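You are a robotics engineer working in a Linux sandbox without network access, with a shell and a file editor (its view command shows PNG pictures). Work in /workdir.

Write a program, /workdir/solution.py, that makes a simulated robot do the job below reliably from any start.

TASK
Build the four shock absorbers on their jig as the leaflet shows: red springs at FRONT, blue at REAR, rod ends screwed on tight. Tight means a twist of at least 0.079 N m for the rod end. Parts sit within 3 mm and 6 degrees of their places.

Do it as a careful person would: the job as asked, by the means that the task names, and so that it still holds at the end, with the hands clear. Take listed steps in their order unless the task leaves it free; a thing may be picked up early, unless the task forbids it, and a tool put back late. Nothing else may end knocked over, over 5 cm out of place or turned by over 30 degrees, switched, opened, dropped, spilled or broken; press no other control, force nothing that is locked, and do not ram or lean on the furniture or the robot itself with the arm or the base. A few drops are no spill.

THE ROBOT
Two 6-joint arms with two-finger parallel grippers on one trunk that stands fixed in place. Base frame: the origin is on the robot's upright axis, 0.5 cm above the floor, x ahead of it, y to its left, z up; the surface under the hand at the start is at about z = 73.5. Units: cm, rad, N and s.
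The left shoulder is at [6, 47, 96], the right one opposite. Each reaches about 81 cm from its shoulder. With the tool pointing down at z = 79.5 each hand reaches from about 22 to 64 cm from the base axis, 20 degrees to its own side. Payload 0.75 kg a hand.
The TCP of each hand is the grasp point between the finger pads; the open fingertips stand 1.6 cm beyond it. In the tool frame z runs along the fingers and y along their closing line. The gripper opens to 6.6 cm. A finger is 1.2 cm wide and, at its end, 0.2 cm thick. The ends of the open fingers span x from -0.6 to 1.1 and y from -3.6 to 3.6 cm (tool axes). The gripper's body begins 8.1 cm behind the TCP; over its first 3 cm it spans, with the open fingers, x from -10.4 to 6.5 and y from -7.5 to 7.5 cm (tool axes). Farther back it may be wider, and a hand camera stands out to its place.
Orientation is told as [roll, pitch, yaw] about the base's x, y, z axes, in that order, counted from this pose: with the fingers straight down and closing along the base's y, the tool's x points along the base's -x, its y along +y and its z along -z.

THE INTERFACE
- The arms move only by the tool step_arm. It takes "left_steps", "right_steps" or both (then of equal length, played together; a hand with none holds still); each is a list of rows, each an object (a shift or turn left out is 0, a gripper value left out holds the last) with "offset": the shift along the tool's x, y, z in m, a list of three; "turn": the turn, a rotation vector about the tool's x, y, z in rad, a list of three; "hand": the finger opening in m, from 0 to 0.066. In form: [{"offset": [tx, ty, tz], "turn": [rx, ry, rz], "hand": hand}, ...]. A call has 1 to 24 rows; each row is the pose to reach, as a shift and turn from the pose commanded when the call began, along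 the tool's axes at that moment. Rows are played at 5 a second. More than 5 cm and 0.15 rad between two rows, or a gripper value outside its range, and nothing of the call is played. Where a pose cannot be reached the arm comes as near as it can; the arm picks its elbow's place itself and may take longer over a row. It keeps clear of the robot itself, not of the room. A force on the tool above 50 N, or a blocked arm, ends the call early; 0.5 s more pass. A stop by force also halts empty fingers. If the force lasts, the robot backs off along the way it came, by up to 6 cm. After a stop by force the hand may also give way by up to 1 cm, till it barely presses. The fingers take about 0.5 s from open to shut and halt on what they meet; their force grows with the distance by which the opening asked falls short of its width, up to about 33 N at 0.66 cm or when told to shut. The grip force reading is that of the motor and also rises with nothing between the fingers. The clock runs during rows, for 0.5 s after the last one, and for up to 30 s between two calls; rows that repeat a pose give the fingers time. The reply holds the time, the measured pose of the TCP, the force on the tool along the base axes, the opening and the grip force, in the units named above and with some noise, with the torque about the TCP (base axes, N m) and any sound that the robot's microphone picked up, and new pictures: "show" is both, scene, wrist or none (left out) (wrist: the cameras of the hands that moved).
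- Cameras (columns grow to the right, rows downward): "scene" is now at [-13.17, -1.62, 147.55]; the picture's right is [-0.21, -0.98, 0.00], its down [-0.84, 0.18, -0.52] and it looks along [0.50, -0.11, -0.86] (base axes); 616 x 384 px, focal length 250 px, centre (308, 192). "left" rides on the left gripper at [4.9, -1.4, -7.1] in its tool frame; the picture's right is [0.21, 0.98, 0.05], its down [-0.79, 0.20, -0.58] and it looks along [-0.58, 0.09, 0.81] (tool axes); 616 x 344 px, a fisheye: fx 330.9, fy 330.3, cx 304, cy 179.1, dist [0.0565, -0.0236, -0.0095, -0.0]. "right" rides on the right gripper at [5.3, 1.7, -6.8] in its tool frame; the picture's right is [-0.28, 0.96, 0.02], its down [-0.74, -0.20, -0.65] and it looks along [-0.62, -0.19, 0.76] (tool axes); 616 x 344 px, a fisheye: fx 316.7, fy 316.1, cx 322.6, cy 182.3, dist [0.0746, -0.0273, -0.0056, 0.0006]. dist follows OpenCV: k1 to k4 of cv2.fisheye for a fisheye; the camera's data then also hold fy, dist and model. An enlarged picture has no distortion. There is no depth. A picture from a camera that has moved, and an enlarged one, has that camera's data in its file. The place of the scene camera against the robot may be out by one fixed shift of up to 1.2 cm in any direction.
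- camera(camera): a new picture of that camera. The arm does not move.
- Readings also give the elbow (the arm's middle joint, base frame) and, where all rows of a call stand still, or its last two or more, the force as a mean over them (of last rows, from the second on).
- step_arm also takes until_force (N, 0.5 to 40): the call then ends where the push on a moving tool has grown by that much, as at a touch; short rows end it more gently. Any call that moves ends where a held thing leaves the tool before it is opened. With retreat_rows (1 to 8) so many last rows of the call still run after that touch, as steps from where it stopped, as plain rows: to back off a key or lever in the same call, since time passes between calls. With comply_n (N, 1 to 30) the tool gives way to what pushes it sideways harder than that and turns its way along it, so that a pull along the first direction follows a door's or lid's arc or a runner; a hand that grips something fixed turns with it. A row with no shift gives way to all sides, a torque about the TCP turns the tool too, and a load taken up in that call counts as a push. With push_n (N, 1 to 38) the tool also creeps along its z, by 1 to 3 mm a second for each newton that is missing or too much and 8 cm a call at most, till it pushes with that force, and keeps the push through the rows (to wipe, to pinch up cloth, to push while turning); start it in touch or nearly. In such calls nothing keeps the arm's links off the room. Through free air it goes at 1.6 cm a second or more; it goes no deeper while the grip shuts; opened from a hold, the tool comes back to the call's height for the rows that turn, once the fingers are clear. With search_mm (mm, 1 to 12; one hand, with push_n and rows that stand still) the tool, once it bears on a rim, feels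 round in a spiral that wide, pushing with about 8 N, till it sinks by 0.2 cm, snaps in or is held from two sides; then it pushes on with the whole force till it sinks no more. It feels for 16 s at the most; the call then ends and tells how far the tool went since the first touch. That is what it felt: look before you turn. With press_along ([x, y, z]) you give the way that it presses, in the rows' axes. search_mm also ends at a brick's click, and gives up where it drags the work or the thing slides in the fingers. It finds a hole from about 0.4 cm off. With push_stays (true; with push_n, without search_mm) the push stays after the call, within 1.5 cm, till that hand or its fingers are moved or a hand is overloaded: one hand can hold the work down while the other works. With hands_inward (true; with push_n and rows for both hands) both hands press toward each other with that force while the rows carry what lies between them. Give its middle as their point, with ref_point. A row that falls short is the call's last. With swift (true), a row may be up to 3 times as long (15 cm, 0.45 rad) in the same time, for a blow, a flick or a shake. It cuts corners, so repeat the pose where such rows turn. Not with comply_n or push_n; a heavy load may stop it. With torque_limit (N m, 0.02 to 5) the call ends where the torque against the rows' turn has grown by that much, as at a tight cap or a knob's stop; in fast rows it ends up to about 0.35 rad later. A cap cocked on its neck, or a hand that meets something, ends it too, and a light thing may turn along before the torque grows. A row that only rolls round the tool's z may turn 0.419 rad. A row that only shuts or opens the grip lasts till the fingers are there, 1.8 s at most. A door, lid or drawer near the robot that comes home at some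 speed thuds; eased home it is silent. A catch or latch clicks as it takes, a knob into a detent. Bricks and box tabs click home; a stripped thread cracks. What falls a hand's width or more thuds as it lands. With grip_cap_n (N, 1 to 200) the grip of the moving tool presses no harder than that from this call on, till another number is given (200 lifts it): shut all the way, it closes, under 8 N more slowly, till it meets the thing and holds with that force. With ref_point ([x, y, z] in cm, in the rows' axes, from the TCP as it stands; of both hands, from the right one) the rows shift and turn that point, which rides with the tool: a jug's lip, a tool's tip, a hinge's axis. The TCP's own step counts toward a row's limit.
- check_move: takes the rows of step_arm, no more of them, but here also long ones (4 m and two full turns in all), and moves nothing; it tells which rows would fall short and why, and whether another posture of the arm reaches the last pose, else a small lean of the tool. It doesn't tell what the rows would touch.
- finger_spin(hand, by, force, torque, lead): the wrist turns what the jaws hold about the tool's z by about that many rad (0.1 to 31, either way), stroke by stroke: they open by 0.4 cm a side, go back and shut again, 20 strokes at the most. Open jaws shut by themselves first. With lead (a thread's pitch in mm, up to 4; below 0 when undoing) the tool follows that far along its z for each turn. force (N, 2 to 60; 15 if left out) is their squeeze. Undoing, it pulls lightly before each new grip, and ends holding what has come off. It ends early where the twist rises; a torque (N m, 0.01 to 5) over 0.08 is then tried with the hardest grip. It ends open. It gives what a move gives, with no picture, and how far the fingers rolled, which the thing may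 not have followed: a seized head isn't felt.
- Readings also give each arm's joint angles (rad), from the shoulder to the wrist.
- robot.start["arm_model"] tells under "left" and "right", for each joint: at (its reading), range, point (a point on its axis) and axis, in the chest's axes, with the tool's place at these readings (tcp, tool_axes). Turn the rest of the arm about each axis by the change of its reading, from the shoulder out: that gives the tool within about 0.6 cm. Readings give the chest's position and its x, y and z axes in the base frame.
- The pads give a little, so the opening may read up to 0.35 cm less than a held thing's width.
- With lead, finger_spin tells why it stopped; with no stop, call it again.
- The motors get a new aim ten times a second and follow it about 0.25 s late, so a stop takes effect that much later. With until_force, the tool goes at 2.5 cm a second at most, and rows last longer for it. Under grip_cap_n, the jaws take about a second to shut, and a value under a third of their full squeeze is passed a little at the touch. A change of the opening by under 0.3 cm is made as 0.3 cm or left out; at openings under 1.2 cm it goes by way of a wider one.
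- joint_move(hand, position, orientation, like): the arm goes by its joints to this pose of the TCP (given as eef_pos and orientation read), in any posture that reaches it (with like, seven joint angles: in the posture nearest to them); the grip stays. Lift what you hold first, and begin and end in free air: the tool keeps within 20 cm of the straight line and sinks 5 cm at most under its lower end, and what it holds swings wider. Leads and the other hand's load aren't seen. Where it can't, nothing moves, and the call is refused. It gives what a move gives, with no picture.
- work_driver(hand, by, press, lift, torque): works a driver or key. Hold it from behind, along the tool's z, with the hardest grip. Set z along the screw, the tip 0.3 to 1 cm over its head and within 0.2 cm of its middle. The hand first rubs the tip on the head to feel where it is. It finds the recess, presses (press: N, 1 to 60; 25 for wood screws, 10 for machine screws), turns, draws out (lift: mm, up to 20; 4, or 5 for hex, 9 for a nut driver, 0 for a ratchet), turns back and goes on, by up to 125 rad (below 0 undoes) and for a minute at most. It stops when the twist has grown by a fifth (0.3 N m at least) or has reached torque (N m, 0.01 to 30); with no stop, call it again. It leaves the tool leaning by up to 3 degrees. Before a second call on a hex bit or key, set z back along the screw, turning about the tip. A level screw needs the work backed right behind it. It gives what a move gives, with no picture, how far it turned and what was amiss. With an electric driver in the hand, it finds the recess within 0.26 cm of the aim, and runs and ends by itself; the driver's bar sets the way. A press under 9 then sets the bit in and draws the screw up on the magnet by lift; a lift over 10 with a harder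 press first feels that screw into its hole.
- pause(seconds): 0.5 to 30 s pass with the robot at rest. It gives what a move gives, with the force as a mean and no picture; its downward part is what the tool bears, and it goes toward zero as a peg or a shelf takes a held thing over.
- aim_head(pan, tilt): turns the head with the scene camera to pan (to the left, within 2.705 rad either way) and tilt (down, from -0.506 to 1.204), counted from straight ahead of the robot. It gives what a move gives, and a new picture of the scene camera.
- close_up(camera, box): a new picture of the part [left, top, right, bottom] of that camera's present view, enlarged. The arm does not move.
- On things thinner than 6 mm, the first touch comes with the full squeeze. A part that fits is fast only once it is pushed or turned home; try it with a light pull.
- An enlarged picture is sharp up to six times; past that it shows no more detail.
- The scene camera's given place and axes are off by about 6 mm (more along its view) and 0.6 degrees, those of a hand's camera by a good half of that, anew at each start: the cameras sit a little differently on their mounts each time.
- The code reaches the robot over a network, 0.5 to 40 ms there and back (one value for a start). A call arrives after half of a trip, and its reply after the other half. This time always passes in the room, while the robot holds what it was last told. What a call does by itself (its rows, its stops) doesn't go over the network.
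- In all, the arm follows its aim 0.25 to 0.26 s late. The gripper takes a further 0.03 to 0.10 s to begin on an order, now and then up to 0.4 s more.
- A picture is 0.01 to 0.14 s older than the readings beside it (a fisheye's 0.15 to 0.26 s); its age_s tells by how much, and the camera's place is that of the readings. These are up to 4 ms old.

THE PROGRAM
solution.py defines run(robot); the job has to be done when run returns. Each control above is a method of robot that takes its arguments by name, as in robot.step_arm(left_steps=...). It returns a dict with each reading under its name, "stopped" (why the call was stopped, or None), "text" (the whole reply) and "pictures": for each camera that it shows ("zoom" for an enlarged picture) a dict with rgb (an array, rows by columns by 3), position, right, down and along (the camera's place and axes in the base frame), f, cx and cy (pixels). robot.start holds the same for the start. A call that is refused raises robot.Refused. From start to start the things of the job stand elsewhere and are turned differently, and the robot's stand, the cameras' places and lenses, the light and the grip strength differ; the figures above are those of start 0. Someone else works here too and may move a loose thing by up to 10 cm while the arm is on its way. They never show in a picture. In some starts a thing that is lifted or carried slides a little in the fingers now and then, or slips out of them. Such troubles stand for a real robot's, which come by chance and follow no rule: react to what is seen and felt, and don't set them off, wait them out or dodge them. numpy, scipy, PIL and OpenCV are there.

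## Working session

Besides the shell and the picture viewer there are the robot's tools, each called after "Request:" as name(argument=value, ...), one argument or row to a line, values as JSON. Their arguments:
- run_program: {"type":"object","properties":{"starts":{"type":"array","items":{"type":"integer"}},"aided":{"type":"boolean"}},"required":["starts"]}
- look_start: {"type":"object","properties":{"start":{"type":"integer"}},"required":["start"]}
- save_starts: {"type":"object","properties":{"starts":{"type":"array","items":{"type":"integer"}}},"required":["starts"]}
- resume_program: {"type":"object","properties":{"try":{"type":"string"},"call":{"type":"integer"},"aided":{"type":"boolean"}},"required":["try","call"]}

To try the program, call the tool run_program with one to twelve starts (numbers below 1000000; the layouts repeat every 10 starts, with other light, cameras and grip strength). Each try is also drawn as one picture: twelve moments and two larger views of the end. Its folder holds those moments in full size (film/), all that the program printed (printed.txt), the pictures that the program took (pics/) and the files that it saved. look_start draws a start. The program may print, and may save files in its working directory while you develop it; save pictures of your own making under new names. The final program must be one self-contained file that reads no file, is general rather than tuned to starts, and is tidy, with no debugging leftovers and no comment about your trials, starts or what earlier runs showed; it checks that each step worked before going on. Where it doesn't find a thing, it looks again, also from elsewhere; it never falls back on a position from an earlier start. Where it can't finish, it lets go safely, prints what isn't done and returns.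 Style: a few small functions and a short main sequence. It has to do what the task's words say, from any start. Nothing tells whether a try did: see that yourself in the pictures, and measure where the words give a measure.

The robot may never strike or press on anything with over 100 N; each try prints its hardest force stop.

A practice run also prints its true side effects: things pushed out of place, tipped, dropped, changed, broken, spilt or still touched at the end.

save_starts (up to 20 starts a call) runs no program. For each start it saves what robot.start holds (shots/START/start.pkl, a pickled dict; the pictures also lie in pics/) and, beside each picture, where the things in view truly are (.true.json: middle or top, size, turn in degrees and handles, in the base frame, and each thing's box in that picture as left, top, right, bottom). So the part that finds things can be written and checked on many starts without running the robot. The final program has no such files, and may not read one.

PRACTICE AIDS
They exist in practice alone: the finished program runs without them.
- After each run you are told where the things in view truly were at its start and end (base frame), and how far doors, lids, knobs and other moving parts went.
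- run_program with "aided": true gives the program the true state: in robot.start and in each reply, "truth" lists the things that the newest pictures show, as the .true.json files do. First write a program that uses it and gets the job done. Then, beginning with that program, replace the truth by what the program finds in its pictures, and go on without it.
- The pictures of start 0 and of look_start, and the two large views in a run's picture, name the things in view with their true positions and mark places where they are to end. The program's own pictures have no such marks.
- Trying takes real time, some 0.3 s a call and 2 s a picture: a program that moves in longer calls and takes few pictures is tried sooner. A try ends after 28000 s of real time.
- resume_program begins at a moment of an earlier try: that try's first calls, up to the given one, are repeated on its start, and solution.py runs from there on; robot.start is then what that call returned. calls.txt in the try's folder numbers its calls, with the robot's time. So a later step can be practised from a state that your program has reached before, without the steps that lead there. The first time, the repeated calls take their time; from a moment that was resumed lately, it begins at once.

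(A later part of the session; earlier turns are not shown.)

Request:
run_program(
  starts=[49,48,46,41],
  aided=true,
)

```text
start 49: the program ran to its end; ended at 402 s after 354 calls; force stops 0; side effects: none; picture: runs/046_start49/film.png
truly, at the start (base frame, cm): damper middle [42.5, 29.2, 79.2], turned -36.0 degrees; preload collar middle [34.5, -35.6, 73.6], turned -155.0 degrees; red coil spring middle [71.9, 17.6, 76.1], turned 79.0 degrees; yellow spring cup middle [39.5, 1.7, 73.8], turned 130.0 degrees; damper middle [48.3, 26.7, 79.2], turned -113.0 degrees; preload collar middle [37.5, -4.7, 73.6], turned -65.0 degrees; red coil spring middle [56.3, 18.0, 76.1], turned -113.0 degrees; yellow spring cup middle [56.8, -42.1, 73.8], turned 103.0 degrees; damper middle [39.9, 23.3, 79.2], turned -6.0 degrees; preload collar middle [60.1, -33.8, 73.6], turned 158.0 degrees; blue coil spring middle [56.8, 6.8, 76.1], turned -19.0 degrees; yellow spring cup middle [57.1, -14.7, 73.8], turned -171.0 degrees; damper middle [45.8, 20.8, 79.2], turned -5.0 degrees; preload collar middle [37.6, -14.1, 73.6], turned -85.0 degrees; blue coil spring middle [62.7, 43.0, 76.1], turned -112.0 degrees; yellow spring cup middle [62.0, -21.5, 73.8], turned 153.0 degrees
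truly, at the end (base frame, cm): damper middle [39.8, -14.6, 74.3], turned -35.0 degrees; preload collar middle [26.5, -37.8, 73.6], turned -152.0 degrees; red coil spring middle [71.9, 17.6, 76.1], turned 79.0 degrees; yellow spring cup middle [39.5, 1.7, 73.8], turned 130.0 degrees; damper middle [48.3, 26.7, 79.2], turned -113.0 degrees; preload collar middle [62.6, -3.6, 74.6], turned 174.0 degrees; red coil spring middle [56.3, 18.0, 76.1], turned -113.0 degrees; yellow spring cup middle [56.8, -42.1, 73.8], turned 103.0 degrees; damper middle [39.9, 23.3, 79.2], turned -6.0 degrees; preload collar middle [60.1, -33.8, 73.6], turned 158.0 degrees; blue coil spring middle [56.8, 6.8, 76.1], turned -19.0 degrees; yellow spring cup middle [57.1, -14.7, 73.8], turned -171.0 degrees; damper middle [61.5, -5.9, 74.3], turned -13.0 degrees; preload collar middle [40.9, -12.2, 74.6], turned -20.0 degrees; blue coil spring middle [62.7, 43.0, 76.1], turned -112.0 degrees; yellow spring cup middle [62.0, -21.5, 73.8], turned 153.0 degrees
! gone 1 0 open @ 180 ready collar 1
Setback: the collar is not where it was expected @ 255 collar 3 try 0
! gone 3 2 open @ 340 ready collar 3
! done @ 352 ready collar 3
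real time 464 cpu 98 sim 402 @ 352 ready collar 3

start 48: the program ran to its end; ended at 638 s after 559 calls; force stops 0; side effects: none; picture: runs/046_start48/film.png
truly, at the start (base frame, cm): damper middle [43.0, 20.4, 80.3], turned 40.0 degrees; preload collar middle [62.5, -7.0, 75.0], turned 161.0 degrees; red coil spring middle [69.0, 23.3, 77.3], turned -162.0 degrees; damper middle [48.7, 22.5, 80.3], turned -147.0 degrees; preload collar middle [30.8, -16.2, 75.0], turned 91.0 degrees; red coil spring middle [62.1, 24.8, 77.3], turned -94.0 degrees; yellow spring cup middle [57.2, -10.5, 75.1], turned 0.0 degrees; damper middle [45.2, 14.7, 80.3], turned 143.0 degrees; preload collar middle [66.7, -23.5, 75.0], turned 61.0 degrees; blue coil spring middle [60.0, -1.7, 77.3], turned 5.0 degrees; yellow spring cup middle [36.7, -6.7, 75.1], turned 50.0 degrees; damper middle [50.8, 16.8, 80.3], turned -22.0 degrees; preload collar middle [66.7, -37.5, 75.0], turned -46.0 degrees; blue coil spring middle [66.5, 2.3, 77.3], turned -117.0 degrees; yellow spring cup middle [31.5, -5.7, 75.1], turned -26.0 degrees; rod end middle [47.7, -40.2, 76.0], turned 149.0 degrees
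truly, at the end (base frame, cm): damper middle [43.1, 20.4, 80.3], turned 39.0 degrees; red coil spring middle [69.0, 23.3, 77.3], turned -162.0 degrees; yellow spring cup middle [61.0, -39.8, 75.1], turned 77.0 degrees; damper middle [39.2, -17.1, 75.6], turned 103.0 degrees; preload collar middle [48.8, -8.1, 77.5], turned -12.0 degrees; red coil spring middle [62.1, 24.8, 77.3], turned -94.0 degrees; damper middle [48.9, -7.9, 77.6], turned -175.0 degrees; blue coil spring middle [60.0, -1.7, 77.3], turned 5.0 degrees; yellow spring cup middle [36.7, -6.7, 75.1], turned 50.0 degrees; damper middle [50.9, 16.8, 80.3], turned -22.0 degrees; preload collar middle [41.6, -16.5, 75.9], turned -82.0 degrees; blue coil spring middle [66.5, 2.3, 77.3], turned -117.0 degrees; yellow spring cup middle [31.5, -5.7, 75.1], turned -26.0 degrees; rod end middle [48.6, -30.3, 76.7], turned 53.0 degrees; rod end middle [50.1, -34.1, 76.0], turned -162.0 degrees; rod end middle [47.7, -40.2, 76.0], turned 149.0 degrees
! gone 1 5 open @ 239 ready collar 1
! gone 3 18 open @ 542 ready collar 3
! done @ 553 ready collar 3
real time 744 cpu 89 sim 638 @ 553 ready collar 3

start 46: the program ran to its end; ended at 684 s after 576 calls; force stops 0; side effects: none; picture: runs/046_start46/film.png
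truly, at the start (base frame, cm): damper middle [44.5, 31.6, 79.3], turned -21.0 degrees; preload collar middle [61.3, -16.2, 74.1], turned 76.0 degrees; red coil spring middle [59.8, 36.1, 76.4], turned 154.0 degrees; yellow spring cup middle [41.9, -3.5, 74.2], turned -125.0 degrees; damper middle [48.6, 36.0, 79.3], turned -147.0 degrees; preload collar middle [54.5, -30.3, 74.1], turned -11.0 degrees; red coil spring middle [65.4, 21.3, 76.4], turned -118.0 degrees; yellow spring cup middle [60.8, 6.1, 74.2], turned 76.0 degrees; damper middle [48.9, 27.5, 79.3], turned -95.0 degrees; preload collar middle [61.4, -36.6, 74.1], turned 15.0 degrees; blue coil spring middle [66.4, 7.6, 76.4], turned -59.0 degrees; yellow spring cup middle [62.2, -7.3, 74.2], turned 71.0 degrees; damper middle [53.0, 31.9, 79.3], turned 63.0 degrees; preload collar middle [48.4, -40.5, 74.1], turned -66.0 degrees; blue coil spring middle [60.0, 17.3, 76.4], turned -104.0 degrees; yellow spring cup middle [32.7, -18.7, 74.2], turned 130.0 degrees
truly, at the end (base frame, cm): damper middle [44.5, 31.6, 79.3], turned -21.0 degrees; preload collar middle [61.3, -16.2, 74.1], turned 76.0 degrees; red coil spring middle [59.8, 36.1, 76.4], turned 154.0 degrees; yellow spring cup middle [42.4, -4.5, 74.2], turned -124.0 degrees; damper middle [45.6, 0.1, 74.7], turned -52.0 degrees; preload collar middle [54.5, -30.3, 74.1], turned -11.0 degrees; red coil spring middle [65.4, 21.3, 76.4], turned -118.0 degrees; yellow spring cup middle [60.8, 6.1, 74.2], turned 76.0 degrees; damper middle [48.9, 27.5, 79.3], turned -95.0 degrees; preload collar middle [47.8, 0.5, 75.0], turned 121.0 degrees; blue coil spring middle [66.4, 7.6, 76.4], turned -59.0 degrees; yellow spring cup middle [62.2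, -7.3, 74.2], turned 71.0 degrees; damper middle [46.6, -6.8, 74.7], turned 123.0 degrees; preload collar middle [48.7, -5.6, 75.0], turned 115.0 degrees; blue coil spring middle [60.0, 17.3, 76.4], turned -104.0 degrees; yellow spring cup middle [32.7, -18.7, 74.2], turned 130.0 degrees
! gone 1 3 open @ 201 ready collar 1
Setback: the right arm cannot reach that far @ 300 ready damper 3
! gone 3 15 open @ 554 ready collar 3
! done @ 566 ready collar 3
real time 786 cpu 115 sim 684 @ 566 ready collar 3

start 41: the program ran to its end; ended at 529 s after 495 calls; force stops 0; side effects: none; picture: runs/046_start41/film.png
truly, at the start (base frame, cm): damper middle [36.8, 17.1, 80.7], turned -158.0 degrees; preload collar middle [64.7, 6.8, 75.3], turned 127.0 degrees; red coil spring middle [56.0, 15.3, 77.7], turned -48.0 degrees; yellow spring cup middle [63.9, -39.0, 75.4], turned 142.0 degrees; damper middle [43.0, 17.9, 80.7], turned -122.0 degrees; preload collar middle [66.4, -24.6, 75.3], turned 149.0 degrees; red coil spring middle [62.2, 1.8, 77.7], turned -42.0 degrees; yellow spring cup middle [56.8, -37.3, 75.4], turned -12.0 degrees; damper middle [37.6, 10.9, 80.7], turned -22.0 degrees; preload collar middle [52.6, -41.0, 75.3], turned -19.0 degrees; blue coil spring middle [50.9, 28.7, 77.7], turned -145.0 degrees; yellow spring cup middle [72.1, -21.2, 75.4], turned -157.0 degrees; damper middle [43.8, 11.7, 80.7], turned 143.0 degrees; preload collar middle [65.0, -7.9, 75.3], turned -88.0 degrees; blue coil spring middle [52.3, 24.6, 77.7], turned -109.0 degrees; yellow spring cup middle [42.5, -10.2, 75.4], turned -178.0 degrees
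truly, at the end (base frame, cm): damper middle [36.8, 17.1, 80.7], turned -158.0 degrees; red coil spring middle [56.0, 15.3, 77.7], turned -48.0 degrees; yellow spring cup middle [63.9, -39.0, 75.4], turned 142.0 degrees; damper middle [43.0, 17.9, 80.7], turned -122.0 degrees; preload collar middle [60.6, -18.9, 76.3], turned -15.0 degrees; red coil spring middle [64.2, 2.3, 77.7], turned -48.0 degrees; yellow spring cup middle [56.8, -37.3, 75.4], turned -12.0 degrees; damper middle [61.7, -18.7, 76.1], turned -89.0 degrees; blue coil spring middle [50.9, 28.7, 77.7], turned -145.0 degrees; damper middle [59.8, 5.7, 75.9], turned 20.0 degrees; blue coil spring middle [52.3, 24.6, 77.7], turned -109.0 degrees; yellow spring cup middle [42.5, -10.2, 75.4], turned -178.0 degrees; rod end middle [50.8, -22.2, 75.3], turned 88.0 degrees; rod end middle [45.6, -31.9, 77.0], turned -9.0 degrees; lower gear case middle [47.0, -61.6, 77.1], turned -139.0 degrees; grey cell frame middle [54.7, 71.8, 75.6], turned -88.0 degrees
! gone 1 16 open @ 349 ready collar 1
! gone 3 4 open @ 484 ready collar 3
! done @ 494 ready collar 3
real time 604 cpu 71 sim 528 @ 494 ready collar 3
```

```bash
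cd /workdir; ls; wc -l src/*; cat src/10_geometry.py src/20_shapes.py src/40_arm.py
```

```text
bak_028
bak_035
dev
log.txt
mk.sh
pics
runs
shots
solution.py
src
start0
  105 src/10_geometry.py
  172 src/20_shapes.py
  167 src/30_vision.py
  238 src/40_arm.py
  115 src/50_calibration.py
  173 src/55_survey.py
  126 src/60_bench.py
  124 src/70_grasps.py
  274 src/75_handling.py
  283 src/78_fitting.py
  234 src/80_job.py
 2011 total
"""Builds four shock absorbers on their jig with two soft arms, guided by the cameras.

Lengths are in cm, angles in rad, poses are 4 x 4 matrices in the base frame.
"""
import itertools

import cv2
import numpy as np
from numpy.linalg import inv, norm
from scipy.ndimage import binary_erosion, binary_fill_holes
from scipy.optimize import least_squares
from scipy.spatial.distance import cdist
from scipy.spatial.transform import Rotation


class Setback(Exception):
    """A step did not work."""


# ---------------------------------------------------------------- geometry

UP = np.array([0.0, 0.0, 1.0])
AZIMUTHS = np.arange(24) * np.pi / 12
FINGERS_DOWN = np.diag([-1.0, 1.0, -1.0])


def pose(position=(0, 0, 0), rotation=None):
    result = np.eye(4)
    result[:3, 3] = position
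    if rotation is not None:
        result[:3, :3] = rotation
    return result


def rot(vector):
    return cv2.Rodrigues(np.asarray(vector, float))[0]


def rotvec(matrix):
    return Rotation.from_matrix(matrix[:3, :3]).as_rotvec()


def rot_y(angle):
    return rot([0, angle, 0])


def rot_z(angle):
    return rot([0, 0, angle])


def unit(vectors):
    return vectors / (norm(vectors, axis=-1, keepdims=True) + 1e-12)


def wrap(angle, period=2 * np.pi):
    return (angle + period / 2) % period - period / 2


def heading(vector):
    return np.arctan2(vector[1], vector[0])


def tilt(frame):
    return np.arccos(np.clip(frame[2, 2], -1, 1))


def swing(start, end):
    """The least turn that takes one direction into the other."""
    axis = np.cross(start, end)
    return unit(axis) * np.arctan2(norm(axis), np.dot(start, end))


def apply(frame, points):
    return np.asarray(points, float) @ frame[:3, :3].T + frame[:3, 3]


def moved(frame, shift=(0, 0, 0), turn=(0, 0, 0), about=None):
    """The frame turned about a point (its origin by default) and shifted, along the base axes."""
    about = frame[:3, 3] if about is None else about
    rotation = rot(turn)
    return pose(about - rotation @ about + shift, rotation) @ frame


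def raised(frame, height):
    return pose(height * UP) @ frame


def grid(*axes):
    return np.stack(np.meshgrid(*axes, indexing="ij"), -1).reshape(-1, len(axes))


def span(half, step):
    count = int(np.ceil(half / step))
    return np.arange(-count, count + 1) * step


def placed(frame, balls):
    """Balls are rows of a centre and a radius."""
    return np.c_[apply(frame, balls[:, :3]), balls[:, 3]]


def gap(balls, others):
    return (cdist(balls[:, :3], others[:, :3]) - balls[:, 3:] - others[:, 3]).min(initial=np.inf)


# ---------------------------------------------------------------- shapes
# An edge sample is a point, a tangent and the signed radius by which the edge is rounded.

def line(start, end, count, radius=0.0):
    start, end = np.array(start, float), np.array(end, float)
    points = np.linspace(start, end, count + 2)[1:-1]
    return np.vstack([np.c_[points, np.tile([*unit(end - start), side], (count, 1))]
                      for side in {radius, -radius}])


def circle(radius, height):
    angles = np.linspace(0, 2 * np.pi, int(12 + 26 * radius), endpoint=False)
    cos, sin, zero = np.cos(angles), np.sin(angles), 0 * angles
    return np.c_[radius * cos, radius * sin, zero + height, -sin, cos, zero, zero]


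def cylinder(radius, low, high):
    sides = line(low * UP, high * UP, int(2 + 5 * (high - low)), radius)
    return np.vstack([circle(radius, low), circle(radius, high), sides])


def rectangle(xs, ys, height):
    corners = np.array([(xs[i], ys[j], height) for i, j in ((0, 0), (1, 0), (1, 1), (0, 1), (0, 0))])
    return np.vstack([line(a, b, int(1.5 * norm(b - a)) + 3) for a, b in zip(corners, corners[1:])])


def block_edges(half, centre, radius=0.0):
    corners = grid(*[[radius - h, h - radius] for h in half]) + centre
    return np.vstack([line(a, b, int(1.5 * norm(b - a)) + 4, radius)
                      for a, b in itertools.combinations(corners, 2) if np.count_nonzero(a != b) == 1])


def block(half, centre, radius=0.0):
    """Inside test of a rounded block."""
    core = np.array(half) - radius - 0.01
    return lambda p: norm(np.maximum(np.abs(p - centre) - core, 0), axis=-1) <= radius


def tube(radius, low, high, bore=-1.0):
    """Inside test of a tube on the z axis."""
    def inside(p):
        distance = np.hypot(p[..., 0], p[..., 1])
        return (distance > bore + 0.02) & (distance < radius - 0.02) & (p[..., 2] > low) & (p[..., 2] < high)
    return inside


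def row_of_balls(start, end, count):
    return np.linspace(start, end, count)


class Shape:
    """Edges to look for, solids that hide edges, and balls to keep clear of."""

    def __init__(self, name, edges, solids, balls):
        self.name, self.edges, self.solids, self.balls = name, np.vstack(edges), solids, np.vstack(balls)
        self.height = self.edges[:, 2].max()


class Thing:
    """A shape at a pose and scale."""

    def __init__(self, shape, frame, scale):
        self.shape, self.pose, self.scale = shape, frame, scale

    def at(self, frame):
        return Thing(self.shape, frame, self.scale)

    def shifted(self, shift):
        return self.at(pose(shift) @ self.pose)

    def point(self, height):
        return apply(self.pose, height * self.scale * UP)

    @property
    def middle(self):
        return self.point(self.shape.height / 2)

    @property
    def balls(self):
        return placed(self.pose, self.shape.balls * self.scale)

    def contains(self, points):
        local = apply(inv(self.pose), points) / self.scale
        return np.any([inside(local) for inside in self.shape.solids], axis=0)


def obstacle(balls):
    return Thing(Shape("obstacle", [np.zeros(7)], [], [np.reshape(balls, (-1, 4))]), pose(), 1.0)


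def fingers_shape(width):
    """The fingertips in the tool frame, with balls round the whole hand."""
    edges, balls = [], [row_of_balls((x, -6, -10, 2.5), (x, 6, -10, 2.5), 5) for x in (-1.5, 1.5)]
    balls += [row_of_balls((0, 0, -14, 4.5), (0, 0, -20, 4.5), 3), (-8, -1.5, -13, 3.6), (-8, 1.5, -13, 3.6)]
    for side in (1, -1):
        tip, back, window = ((np.array(points) + (0, width / 2, 0)) * (1, side, 1) for points in (
            [(-0.156, -0.01, 1.6), (0.85, -0.01, 1.6), (0.85, 0.16, 1.6), (-0.156, 0.16, 1.6)],
            [(-1.2, 0.281, -1.4), (1.435, 0.281, -1.4), (1.45, 1.44, -1.4), (-1.3, 1.44, -1.4)],
            [(0.24, 0.164, -0.19), (-0.185, 0.281, -1.4), (0.47, 0.281, -1.4)]))
        edges += [line(a, b, 20) for a, b in zip(tip, back)] + [line(tip[0], tip[1], 14), line(tip[1], tip[2], 3)]
        edges += [line(window[0], corner, 10) for corner in window[1:]]
        for depth in (0.1, 0.45, 0.9, 1.5, 2.3, 3.3, 4.6, 6.2, 8.0):
            radius, flare = min(0.09 + 0.17 * depth, 1.2), min(depth, 6.2)
            y = side * (width / 2 + 0.07 * flare + radius)
            balls.append(row_of_balls((radius - 0.2 - 0.4 * flare, y, 1.6 - depth, radius),
                                      (0.88 + 0.28 * flare - radius, y, 1.6 - depth, radius), 3))

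    def inside(p):
        x, y, depth = p[..., 0], np.abs(p[..., 1]) - width / 2, 1.6 - p[..., 2]
        return ((depth > 0) & (depth < 7) & (y > 0.02 + 0.097 * depth) & (y < 0.13 + 0.427 * depth)
                & (x > -0.13 - 0.348 * depth) & (x < 0.82 + 0.195 * depth))
    return Shape("fingers", edges, [inside], balls)


def spring_shape(name):
    ends = [(0, 0.545), (5.305, 5.85)]
    edges = [circle(radius, height) for radius in (1.25, 1.095) for height in np.ravel(ends)]
    edges += [line(low * UP, high * UP, 4, 1.29) for low, high in ends]
    return Shape(name, edges, [tube(1.25, *end, 1.095) for end in ends],
                 [row_of_balls((0, 0, 0.8, 1.45), (0, 0, 5, 1.45), 4)])


def eye_edges(block_size, ring_height, ring_depth):
    """Edges of a flat eye with a metal ring on each face."""
    rings = [circle(radius, side * ring_depth) for radius in (0.346, 0.346, 0.142) for side in (1, -1)]
    return block_edges(*block_size), np.vstack(rings)[:, [0, 2, 1, 3, 5, 4, 6]] + np.eye(7)[2] * ring_height


PLATE_THICKNESS, SOCKET_HEIGHT = 0.58, 1.3
PLATE = ((4.2, 14.99, PLATE_THICKNESS / 2), (-0.04, 0, -PLATE_THICKNESS / 2))
SOCKET_PLACES = np.array([(0, y, 0) for y in (10.5, 3.5, -3.5, -10.5)])
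SOCKET_BLOCKS = [((1.15, 1.45, SOCKET_HEIGHT / 2), place + SOCKET_HEIGHT / 2 * UP) for place in SOCKET_PLACES]
SOCKET = Shape("socket", [block_edges(SOCKET_BLOCKS[0][0], SOCKET_HEIGHT / 2 * UP)], [tube(1, 0, 1)], [(0, 0, 0.3, 1.9)])
JIG = Shape("jig",
            [block_edges(*PLATE), rectangle((-3.59, -2), (1.8, 12.2), 0), rectangle((-3.59, -2), (-12.2, -1.8), 0),
             *[block_edges(*socket) for socket in SOCKET_BLOCKS],
             *[rectangle((-0.42, 0.42), (y - 0.75, y + 0.75), 1.14) for _, y, _ in SOCKET_PLACES]],
            [block(*PLATE), *[block(half - 0.08 * UP, centre - 0.08 * UP) for half, centre in SOCKET_BLOCKS]],
            [*[(*edge[:3], 0.45) for edge in rectangle((-3.9, 3.9), (-14.7, 14.7), -0.3)],
             *[(0, y, 0.3, 1.9) for _, y, _ in SOCKET_PLACES]])

STRIP_HEIGHT, STAND_FLOOR = 0.97, 0.62
BOARD = ((9.12, 2.47, STRIP_HEIGHT / 2), STRIP_HEIGHT / 2 * UP)
PEG_PLACES = np.array([(x, 0, STRIP_HEIGHT) for x in (-6.92, -2.31, 2.31, 6.92)])
STRIP = Shape("peg strip", [block_edges(*BOARD), *[line(peg, peg + 0.5 * UP, 4, 0.17) for peg in PEG_PLACES]],
              [block(*BOARD)],
              [*[(*edge[:3], 0.45) for edge in rectangle((-8.7, 8.7), (-2.05, 2.05), 0.3)],
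               *[(*peg + 0.3 * UP, 0.2) for peg in PEG_PLACES]])

COLLAR = Shape("collar", [cylinder(1.43, 0, 0.9), circle(1.075, 0.9), circle(1.015, 0.84), circle(1.015, 0.06)],
               [tube(1.43, 0, 0.9, 1.06)], [(0, 0, 0.1, 1.5)])
CUP_STEPS = [(1.07, 0, 0.35), (1.4, 0.35, 0.85), (0.7, 0.85, 1.15)]
CUP = Shape("cup", [*[cylinder(*step) for step in CUP_STEPS], circle(0.233, 1.15)],
            [tube(*step) for step in CUP_STEPS], [(0, 0, 0.1, 1.5)])
RED_SPRING, BLUE_SPRING = spring_shape("red spring"), spring_shape("blue spring")

ROD_HEAD, DAMPER_EYE = ((0.688, 0.352, 0.697), 1.705 * UP, 0.245), ((0.684, 0.372, 0.8), 0.8 * UP, 0.18)
ROD_END = Shape("rod end", [cylinder(0.542, 0, 1.015), circle(0.3, 0), *eye_edges(ROD_HEAD, 1.71, 0.378)],
                [tube(0.542, 0, 1.015), block(*ROD_HEAD), block((0.4, 0.408, 0.4), 1.71 * UP)],
                [(0, 0, 0.55, 0.7), (0, 0, 1.75, 0.8)])

DAMPER_STEPS = [(1.3, 1.19, 2.14), (1, 2.19, 6.81), (0.595, 7, 7.3), (0.187, 7.4, 9.8), (0.187, 9.8, 10.52)]
DAMPER = Shape("damper",
               [*[cylinder(*step) for step in DAMPER_STEPS], circle(0.815, 7), circle(0.5, 7.4), circle(0.1, 10.6),
                *eye_edges(DAMPER_EYE, 0.585, 0.433)],
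               [*[tube(*step) for step in DAMPER_STEPS], tube(1.25, 2, 2.18), tube(0.815, 6, 7), tube(0.5, 7, 7.4),
                block(*DAMPER_EYE)],
               [(0, 0, 0.7, 0.8), row_of_balls((0, 0, 1.8, 1.3), (0, 0, 6.3, 1.1), 5),
                row_of_balls((0, 0, 7.5, 0.3), (0, 0, 10.4, 0.3), 6)])
EYE = Shape("eye", [cylinder(*DAMPER_STEPS[0]), *eye_edges(DAMPER_EYE, 0.585, 0.433)], DAMPER.solids, DAMPER.balls)


# ---------------------------------------------------------------- arms
# Postures count six joints so that the tool's axes are Rz Ry Ry Rz Ry Rz, with straight links.

JOINTS = [0, 1, 3, 4, 5, 6]
LEEWAY = np.array([0.15, 0.025, 0.15, 0.15, 0.15, 0.15])
STRAIGHTEST_ELBOW = 0.2
OPEN_WIDE, SHUT = 6.6, 0.1


class Arm:
    """An arm with its hand camera. Poses are true ones: the readings corrected by the calibration."""

    def __init__(self, robot, side):
        self.robot, self.side = robot, side
        model, self.lens = robot.start["arm_model"][side], robot.start["pictures"][side]
        shoulder, elbow, wrist = np.array(model["point"])[[1, 3, 5]]
        self.shoulder = shoulder + robot.start["chest position"]
        self.links = [norm(elbow - shoulder), norm(wrist - elbow), norm(model["tcp"] - wrist)]
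        self.outward = np.sign(shoulder[1])
        self.signs = np.array([-self.outward, 1, 1, -self.outward, 1, -self.outward])
        self.zeros = np.array([0, 0.196, -0.196, 0, 0, 0])
        self.low, self.high = np.array(model["range"])[JOINTS].T + self.zeros + np.outer([0.4, -0.4], LEEWAY)
        self.low[2] = STRAIGHTEST_ELBOW
        self.offsets, self.shift, self.trim = np.zeros(6), np.zeros(3), np.zeros((2, 6))
        self.note(robot.start)
        self.mount = inv(self.tool) @ camera_pose(self.lens)
        self.aim, self.load, self.squeezing = None, None, False

    def note(self, reply):
        """Takes over the readings of a reply."""
        self.reply, self.width = reply, reply[self.side + "_width"]
        angles = np.array(reply[self.side + "_joint angles"])[JOINTS] * self.signs + self.zeros
        axes = Rotation.from_euler("xyz", reply[self.side + "_orientation"]).as_matrix() @ FINGERS_DOWN
        finer = self.solutions(pose(reply[self.side + "_eef_pos"] + self.shift, axes))
        self.reading = next((q for q in finer if norm(q - angles) < 0.02), angles)

    @property
    def posture(self):
        return self.reading + self.offsets

    @property
    def tool(self):
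        return self.forward(self.posture)

    @property
    def fingers(self):
        return Thing(fingers_shape(self.width), self.tool, 1.0)

    @property
    def held(self):
        return self.load.at(self.tool @ self.load.pose)

    @property
    def camera(self):
        return self.tool @ self.mount

    @property
    def twist(self):
        return self.reply[self.side + "_ft_torque"][2]

    def hold(self, part):
        """Notes where the part in the fingers is."""
        self.load = part.at(inv(self.tool) @ part.pose)

    def elbow(self, q):
        return self.shoulder + self.shift + self.links[0] * rot_z(q[0]) @ rot_y(q[1]) @ UP

    def forward(self, q):
        forearm = rot_z(q[0]) @ rot_y(q[1] + q[2])
        axes = forearm @ rot_z(q[3]) @ rot_y(q[4]) @ rot_z(q[5])
        return pose(self.elbow(q) + self.links[1] * forearm[:, 2] + self.links[2] * axes[:, 2], axes)

    def solutions(self, tool):
        upper, lower, hand = self.links
        wrist = tool[:3, 3] - hand * tool[:3, 2] - self.shoulder - self.shift
        cosine = (wrist @ wrist - upper ** 2 - lower ** 2) / (2 * upper * lower)
        if abs(cosine) > 1:
            return []
        waist, bend = heading(wrist), np.arccos(cosine)
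        lift = np.arctan2(norm(wrist[:2]), wrist[2]) - np.arctan2(lower * np.sin(bend), upper + lower * cosine)
        rest = rot_y(-lift - bend) @ rot_z(-waist) @ tool[:3, :3]
        return [np.array([waist, lift, bend, heading(flip * rest[:, 2]), flip * tilt(rest),
                          np.arctan2(flip * rest[2, 1], -flip * rest[2, 0])]) for flip in (1, -1)]

    def inverse(self, tool, near=None):
        """The posture that reaches the pose, or None. With near, it continues that posture."""
        postures = [q for q in self.solutions(tool)
                    if np.all(q - self.offsets > self.low) and np.all(q - self.offsets < self.high)]
        if near is None:
            return min(postures, key=lambda q: abs(q[3]), default=None)
        return next((q for q in postures if np.abs(q - near).max() < 1.4), None)

    def limited(self, q):
        return np.clip(q, self.low + self.offsets, self.high + self.offsets)

    def balls(self, q, hand):
        """Balls round the forearm, the camera and the hand."""
        tool = self.forward(q)
        forearm = row_of_balls((*self.elbow(q), 5), (*apply(tool, -self.links[2] * UP), 4), 8)
        return np.vstack([placed(tool, np.vstack([hand, (*apply(self.mount, -0.6 * UP), 1.5)])), forearm])

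    def body(self, q, width):
        """The arm as an obstacle."""
        return obstacle(self.balls(q, fingers_shape(width).balls))

    def command(self, q, directions):
        """The motor angles at which the soft joints come to rest in the posture, coming in these directions."""
        hand = self.forward(q)[:3, 2]
        forearm, weight = rot_z(q[0]) @ rot_y(q[1] + q[2]), np.cross(UP, hand)
        lever = np.sin(q[1]) + 0.6 * np.sin(q[1] + q[2]) + 0.15 * hand @ rot_z(q[0])[:, 0]
        sag = [0, 4.5 + 17 * lever, 6, 11 * weight @ forearm[:, 2], 3 * weight @ forearm @ rot_z(q[3])[:, 1], 0]
        friction = np.array([2.0, 10 + 8.5 * abs(lever), 6.5, 2.3, 3, 2.2])
        trim = np.where(directions > 0, *self.trim) * np.abs(directions)
        return q - self.offsets + (directions * friction - sag) / 1000 + trim

    def jump(self, goal):
        """Goes straight through joint space, in legs so short that the robot takes no detour."""
        start = self.posture
        points = np.array([self.forward(q)[:3, 3] for q in np.linspace(start, goal, 9)])
        bulge = norm(points - np.linspace(points[0], points[-1], 9), axis=1).max()
        dip = points[[0, -1], 2].min() - points[:, 2].min()
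        for q in np.linspace(start, goal, 2 + int(np.sqrt(max(bulge / 16, dip / 3))))[1:]:
            self.move_joints(q)

    def move_joints(self, q, halvings=4):
        angles = self.command(q, np.clip((q - self.posture) / 0.02, -1, 1))
        aim = self.forward(angles)
        try:
            self.note(self.robot.joint_move(
                hand=self.side, position=(aim[:3, 3] - self.shift).tolist(),
                orientation=Rotation.from_matrix(aim[:3, :3] @ FINGERS_DOWN).as_euler("xyz").tolist(),
                like=np.insert((angles - self.zeros) * self.signs, 2, 0).tolist()))
        except self.robot.Refused as refusal:
            if halvings < 2: print("refused", self.side, self.posture, q, refusal)  # dev
            if not halvings:
                raise Setback(f"the {self.side} arm was refused: {refusal}") from None
            for leg in ((self.posture + q) / 2, q):
                self.move_joints(leg, halvings - 1)
        else:
            self.finish(aim)

    def finish(self, aim):
        """The commanded pose is known only after a call that ran through."""
        self.aim = None if self.reply["stopped"] or "out of reach" in self.reply["text"] else aim
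        if self.reply["stopped"]:
            raise Setback(f"the {self.side} arm was stopped: {self.reply['stopped']}")

    def play(self, rows, aim, **options):
        try:
            self.note(self.robot.step_arm(**{self.side + "_steps": rows}, **options))
        except self.robot.Refused as refusal:
            self.aim = None
            raise Setback(f"the {self.side} arm was refused: {refusal}") from None
        self.finish(aim)

    def follow(self, tools, free=True):
        """Plays a path of up to 20 poses. In free air, the miss at its end trims the friction model."""
        if self.aim is None:
            self.jump(self.posture)
        path = [self.posture]
        for tool in tools:
            path.append(self.inverse(tool, path[-1]))
            if path[-1] is None:
                raise Setback(f"the {self.side} arm cannot reach that far")
        steps = np.diff(path, axis=0)
        directions = np.sign(steps) * (np.abs(steps) * len(steps) > 0.001)
        aims = [self.forward(self.command(q, d)) for q, d in zip(path, [*directions, directions[-1]])]
        rows = [inv(self.aim) @ aim for aim in aims + aims[-1:]]
        rows = [{"offset": (row[:3, 3] / 100).tolist(), "turn": rotvec(row).tolist()} for row in rows]
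        swift = any(norm(rotvec(b @ inv(a))) > 0.14 for a, b in zip([self.aim, *aims], aims))
        self.play(rows, aims[-1], swift=swift)
        if free:
            miss = np.clip(path[-1] - self.posture, -0.008, 0.008) * [0.4, 0.6, 0.4, 0.1, 0.2, 0.1]
            self.trim = np.clip(self.trim + miss * [directions[-1] > 0, directions[-1] < 0], -0.012, 0.012)

    def slide(self, goal, step=1.0, free=True):
        """Goes along a straight line."""
        start = self.tool
        shift, turn = goal[:3, 3] - start[:3, 3], rotvec(goal @ inv(start))
        count = int(np.clip(max(norm(shift) / step, norm(turn) / 0.06) + 1.5, 1, 20))
        shares = np.sin(np.arange(1, count + 1) / count * np.pi / 2)
        self.follow([moved(start, share * shift, share * turn) for share in shares], free)

    def settle(self, goal, tolerance=0.12, tries=4):
        for _ in range(tries):
            self.slide(goal)
            if norm((goal - self.tool)[:3, 3]) < tolerance:
                break

    def rest(self):
        self.note(self.robot.pause(seconds=0.5))

    def grip(self, width, **options):
        self.squeezing = width == 0
        self.play([{"hand": width / 100}] * 2, self.aim, **options)

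    def open(self, width):
        if abs(self.width - width) > 0.3:
            self.grip(width)

    def look(self, point, radius):
        """An enlarged picture of the hand camera that shows so much round the point."""
        local = apply(inv(self.camera), point)
        angle = np.arctan2(norm(local[:2]), local[2])
        pixel = (self.lens["cx"], self.lens["cy"]) + self.lens["f"] * angle * unit(local[:2])
        size = np.clip(2 * self.lens["f"] * np.arctan(radius / norm(local)), 104, 336)
        reply = self.robot.close_up(camera=self.side, box=box_round(pixel, (size, size), self.lens))
        return View(reply["pictures"]["zoom"], self.camera)


class Head:
    """The scene camera, turned toward the table."""

    def __init__(self, robot, pan):
        self.robot = robot
        self.lens = robot.aim_head(pan=pan, tilt=0.85)["pictures"]["scene"]
        self.whole = View(self.lens, camera_pose(self.lens))

    def look(self, point, zoom=6.0):
        box = box_round(self.whole.project(point), self.whole.size / zoom, self.lens)
        return View(self.robot.close_up(camera="scene", box=box)["pictures"]["zoom"], self.whole.camera)

    def panorama(self, points):
        """One sharp picture that shows all the points, put together from enlarged ones."""
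        width, height = self.whole.size
        pixels = self.whole.project(points)
        cells = np.unique(pixels[self.whole.shows(pixels)] * 6 // self.whole.size, axis=0).astype(int)
        rgb = cv2.resize(self.lens["rgb"], None, fx=6, fy=6)
        for column, row in cells:
            box = np.array([column * width, row * height, (column + 1) * width, (row + 1) * height])
            tile = self.robot.close_up(camera="scene", box=(box / 6).tolist())["pictures"]["zoom"]
            place = rgb[box[1]:box[3], box[0]:box[2]]
            place[:] = np.clip(tile["rgb"] * np.median((place + 1.0) / (tile["rgb"] + 1.0), axis=(0, 1)), 0, 255)
        (left, top), (right, bottom) = cells.min(0) * self.whole.size, (cells.max(0) + 1) * self.whole.size
        return View({"rgb": rgb[top:bottom, left:right], "f": tile["f"], "cx": tile["cx"] + box[0] - left,
                     "cy": tile["cy"] + box[1] - top}, self.whole.camera)
```

```bash
cd /workdir; cat src/60_bench.py src/70_grasps.py
```

```text
# ---------------------------------------------------------------- the bench and free paths

ROBOT_DECK = obstacle([*row_of_balls((15, -70, 80.5, 3), (15, 70, 80.5, 3), 47),
                       *[(6, y, z, 8) for y in (47, -47) for z in (86, 95)]])


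class Bench:
    """The robot and all that is known of the table before it."""

    def __init__(self, arms, head, jig):
        self.arms, self.head, self.jig, self.scale = arms, head, jig, jig.scale
        self.table, self.top, self.clutter = jig.point(-PLATE_THICKNESS)[2], None, obstacle([])
        self.loose, self.examined, self.strips, self.fixtures = [], [], [], [ROBOT_DECK]
        self.stacks, self.tight, self.failed_grasps = [[] for _ in SOCKET_PLACES], [], []

    def other(self, arm):
        return self.arms[arm is self.arms[0]]

    def parts(self, but=()):
        return [part for part in itertools.chain(self.loose, *self.stacks) if part not in but]

    def things(self, but=()):
        return [self.jig, self.clutter, *self.strips, *self.fixtures, *self.parts(but)]

    def missing(self, shape):
        return COUNTS[shape] - sum(part.shape is shape for part in self.parts() + [a.load for a in self.arms if a.load])

    def on_top(self, point):
        row, column = (int(2 * (x - axis[0]) + 0.5) for x, axis in zip(point, TABLE_MAP))
        return 0 <= row < self.top.shape[0] and 0 <= column < self.top.shape[1] and self.top[row, column]

    def floor(self, point):
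        """The height of what a part rests on there."""
        for thing, height in (self.jig, PLATE_THICKNESS), *((strip, STRIP_HEIGHT) for strip in self.strips):
            if thing.contains(np.array([*point[:2], self.table + 0.3])):
                return self.table + height * self.scale
        return self.table

    def room(self, arm, width, things, load=None):
        """A function that tells how much of the wanted room the arm has in a posture. Fingertips need least."""
        obstacles, hand = np.vstack([thing.balls for thing in things]), fingers_shape(width).balls
        obstacles = obstacles[norm(obstacles[:, :3] - arm.shoulder, axis=1) < 88]
        if load is not None:
            hand = np.vstack([hand, load.balls])

        def clearance(q, extra=0.0):
            balls = arm.balls(q, hand)
            centres, radii = balls[:, :3], balls[:, 3]
            beside = (cdist(centres, obstacles[:, :3]) - obstacles[:, 3]).min(1)
            below = centres[:, 2] - self.table + 0.5 * (radii < 0.7)
            return np.min((np.minimum(beside, below) - radii) / (extra + 0.35 + 0.5 * np.minimum(radii, 2)))
        return clearance

    def room_now(self, arm):
        other = self.other(arm)
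        things = [*self.things(), other.body(other.posture, other.width), *([other.held] if other.load else [])]
        return self.room(arm, arm.width, things, arm.load)

    def travel(self, arm, goal):
        """Takes the arm to a posture, lifting it as far as the way needs."""
        room, ends = self.room_now(arm), np.array([arm.tool, arm.forward(goal)])[:, :3, 3]

        def lifted(q, angle):
            return arm.limited(q + angle * np.array([0, -1, 0, 0, np.cos(q[3]), 0]))

        def drawn_in(q, angle):
            return arm.limited(q + angle * np.array([0, -0.9, 1, 0, 0, 0]))

        def margin(route):
            postures = [q for a, b in zip(route, route[1:]) for q in np.linspace(a, b, int(20 * norm(b - a)) + 4)]
            distances = [norm(ends - arm.forward(q)[:3, 3], axis=1).min() for q in postures]
            return min(room(q, min(3.5, 0.2 * far)) for q, far in zip(postures[1:], distances[1:]))

        lifts = sorted(itertools.product((0, 0.12, 0.25, 0.45), repeat=2), key=sum)
        vias = [[lifted(q, angle) for q, angle in zip((arm.posture, goal), angles) if angle] for angles in lifts]
        vias += [[drawn_in(arm.posture, first), lifted(drawn_in(goal, second), 0.2)]
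                 for first, second in grid([0.3, 0.6, 1], [0, 0.5, 1])]
        vias += [[np.r_[parked(arm)[0] * share + q[0] * (1 - share), lifted(q, angle)[1:]] for q in (arm.posture, goal)]
                 for share, angle in grid([0.2, 0.5], [0.1, 0.3])]
        routes = []
        for via in vias:
            routes.append(([*via, goal], margin([arm.posture, *via, goal])))
            if routes[-1][1] >= min(1, room(goal)):
                break
        route, best = best_first(routes)[0]
        if best < 0.6: print("  narrow way", arm.side, round(best, 2), SPY.n)  # dev
        if best < min(room(arm.posture), 0):
            raise Setback(f"the {arm.side} arm finds no free way")
        for posture in route:
            arm.jump(posture)

    def park(self, arm):
        if norm(arm.posture - parked(arm)) > 0.1:
            self.travel(arm, parked(arm))

    def go(self, arm, tool):
        """Travels to a pose, sending the other arm away if it is idle and near."""
        goal, other = arm.inverse(tool), self.other(arm)
        if goal is None:
            raise Setback(f"the {arm.side} arm cannot reach that far")
        way = np.vstack([arm.body(q, arm.width).balls for q in np.linspace(arm.posture, goal, 6)[1:]])
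        if other.load is None and gap(way, other.body(other.posture, other.width).balls) < 7:
            self.park(other)
        self.travel(arm, goal)

    def watch(self, arm, point, wanted, postures):
        """Brings the hand camera as near as it can to a view (azimuth, elevation, distance) of the point,
        out of the way of the other arm in these postures."""
        other = self.other(arm)
        bodies = [other.body(q, other.width + 1.5) for q in postures]
        room = self.room(arm, OPEN_WIDE, self.things() + bodies)
        screens = np.vstack([thing.balls for thing in self.parts() + bodies[:1]])
        screens = screens[norm((screens[:, :3] - point)[:, :2], axis=1) > 3.5]
        changes = grid(span(3.1, 0.2), np.arange(0, 0.7, 0.15), np.arange(0, 41, 8))
        drawbacks = norm([np.tan(changes[:, 0]), 0.2 * changes[:, 0], 2 * changes[:, 1], 0.025 * changes[:, 2]], axis=0)
        for change in changes[np.argsort(drawbacks)]:
            tool = viewpoint(arm, point, *(change + wanted))
            posture, ray = arm.inverse(tool), row_of_balls((*point, 1.4), (*(tool @ arm.mount)[:3, 3], 0.5), 20)
            if posture is not None and posture[2] > 0.55 and gap(ray, screens) > 0 and room(posture, 3) > 1:
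                arm.open(OPEN_WIDE)
                self.travel(arm, posture)
                if np.min(drawbacks[np.all(changes == change, 1)]) > 1: print("  watch", change)  # dev
                return arm.rest()
        raise Setback(f"the {arm.side} camera gets no view")


# ---------------------------------------------------------------- choosing grasps
# A grasp pinches a part on its axis. It is an azimuth, a lean and a height in the part's frame.

LEANS = span(3.0, 0.15)
FINE_OFFSETS = grid([0, np.pi / 24], [0, 0.05, -0.05])
GRASP_AXES = np.stack([leaning(*angles) for angles in grid(AZIMUTHS, LEANS)], 1)
# For each kind of part: its width, how far the fingertips reach past the pinch, and the heights to pinch it at.
WIDTHS = {DAMPER: 2.0, COLLAR: 2.86, RED_SPRING: 2.6, BLUE_SPRING: 2.6, CUP: 2.8, ROD_END: 1.35}
BITES = {DAMPER: 0.5, COLLAR: 0.3, RED_SPRING: 0.7, BLUE_SPRING: 0.7, CUP: 0.35, ROD_END: 0.35}
PINCHES = {DAMPER: (5.6, 2.9), COLLAR: (0.45,), RED_SPRING: (3.4, 0.9, 5.3), BLUE_SPRING: (3.4, 0.9, 5.3),
           CUP: (0.55,), ROD_END: (1.85, 0.4)}
WORST = 3.0


def opening(part):
    return WIDTHS[part.shape] * part.scale + (0.9 if part.shape is ROD_END else 1.3)


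def backed(tool, distance):
    return tool @ pose(-distance * UP)


def spun(frame, angle):
    return frame @ pose(rotation=rot_z(angle))


def hand_at(part, azimuth, lean, height):
    """The tool pose of a grasp."""
    axes = part.pose[:3, :3] @ leaning(azimuth, lean)
    return pose(part.point(height) - axes @ (0.35 - 0.3 * axes[2, 0], 0, 1.6 - BITES[part.shape]), axes)


def carrying(arm, frame):
    """The tool pose that brings the held part to the pose."""
    return frame @ inv(arm.load.pose)


def least(options):
    """The option that begins with the least cost."""
    return min(options, key=lambda option: option[0])


def penalty(margin):
    return max(1 / margin - 1, 0.0) if margin > 0.1 else np.inf


def strains(arm, room, tools):
    """For each pose of a path, how hard it is: 0 unless near a joint's limit, a straight joint or an obstacle."""
    q = None
    for tool in tools:
        q = arm.inverse(tool, q)
        if q is None:
            yield np.inf
            return
        angles = q - arm.offsets
        yield (penalty(np.min(np.minimum(angles - arm.low, arm.high - angles) / LEEWAY) - 0.25)
               + penalty(min(abs(q[4]), abs(angles[4])) / 0.2 - 0.25) + 1.5 * max(0.75 - q[2], 0) + penalty(room(q)))


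def strain(arm, room, tools):
    worst = 0.0
    for value in strains(arm, room, tools):
        worst = max(worst, value)
        if worst == np.inf:
            break
    return worst


def approach(tool):
    return [backed(tool, 6), tool, backed(tool, 3), raised(tool, 3)]


def hand_costs(part):
    """The cost of each azimuth and lean: the fingers should close about level, and lean slightly."""
    up = np.einsum("i,ijk->jk", part.pose[2, :3], GRASP_AXES).reshape(len(AZIMUTHS), len(LEANS), 3)
    costs = 0.6 * np.abs(np.arctan2(-up[..., 0], -up[..., 2]) - 0.4) + 3 * np.abs(up[..., 1])
    return np.where((up[..., 2] < 0.2) & (np.abs(up[..., 1]) < 0.3), costs, np.inf)


def grasp_costs(arm, room, part, height, path):
    """The cost of each azimuth and lean, with the strain of the path there."""
    costs = hand_costs(part)
    for i, j in np.argwhere(costs < np.inf):
        costs[i, j] += strain(arm, room, path(hand_at(part, AZIMUTHS[i], LEANS[j], height)))
    return costs


def slant(shape, height):
    """The cost of each azimuth: a rod end's head is taken by its faces, else by its narrow sides."""
    if shape is not ROD_END or height < 1:
        return 0.0
    return np.tile([0, 0.5, 2, np.inf, np.inf, np.inf, 1, np.inf, np.inf, np.inf, 2, 0.5], 2)[:, None]


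def plan_pick(arm, room, part, height, wishes, limit, offsets=((0, 0),)):
    """The cost and the grasp for taking a part, if any is cheaper than the limit. Offsets refine the angles."""
    costs, best = hand_costs(part) + wishes + slant(part.shape, height), (np.inf, None)
    for i, j in zip(*np.unravel_index(np.argsort(costs, None), costs.shape)):
        if costs[i, j] + 0.05 > min(best[0], limit) or norm(part.middle - arm.shoulder) > sum(arm.links) + 1:
            break
        for turn, lean in offsets:
            grasp = AZIMUTHS[i] + turn, LEANS[j] + lean, height
            best = least([best, (costs[i, j] + strain(arm, room, approach(hand_at(part, *grasp))), grasp)])
    return best


def letdowns(bench, part):
    """The cost of each azimuth and lean for being like a grasp that has failed at this place."""
    failed = [(inv(part.pose) @ tool)[:3, :3] for tool in bench.failed_grasps if norm(tool[:3, 3] - part.middle) < 4]
    return sum(np.einsum("ijk,ik->j", GRASP_AXES, axes).reshape(len(AZIMUTHS), -1) > 2.85 for axes in failed)


def plan_fetch(bench, parts, wishes, things=None):
    """The cost, the arm, the part and the grasp of the best pick. Wishes are costs by arm and height."""
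    best = np.inf, None, None, None
    for ((arm, height), wish), part in itertools.product(wishes.items(), parts):
        room = bench.room(arm, opening(part), [thing for thing in things or bench.things() if thing is not part])
        awkward = norm(part.middle - arm.shoulder) > 70 or tilt(part.pose) > 0.5
        cost, grasp = plan_pick(arm, room, part, height, wish + letdowns(bench, part), best[0],
                                FINE_OFFSETS[:6 if awkward else 1])
        best = least([best, (cost, arm, part, grasp)])
    return best
```

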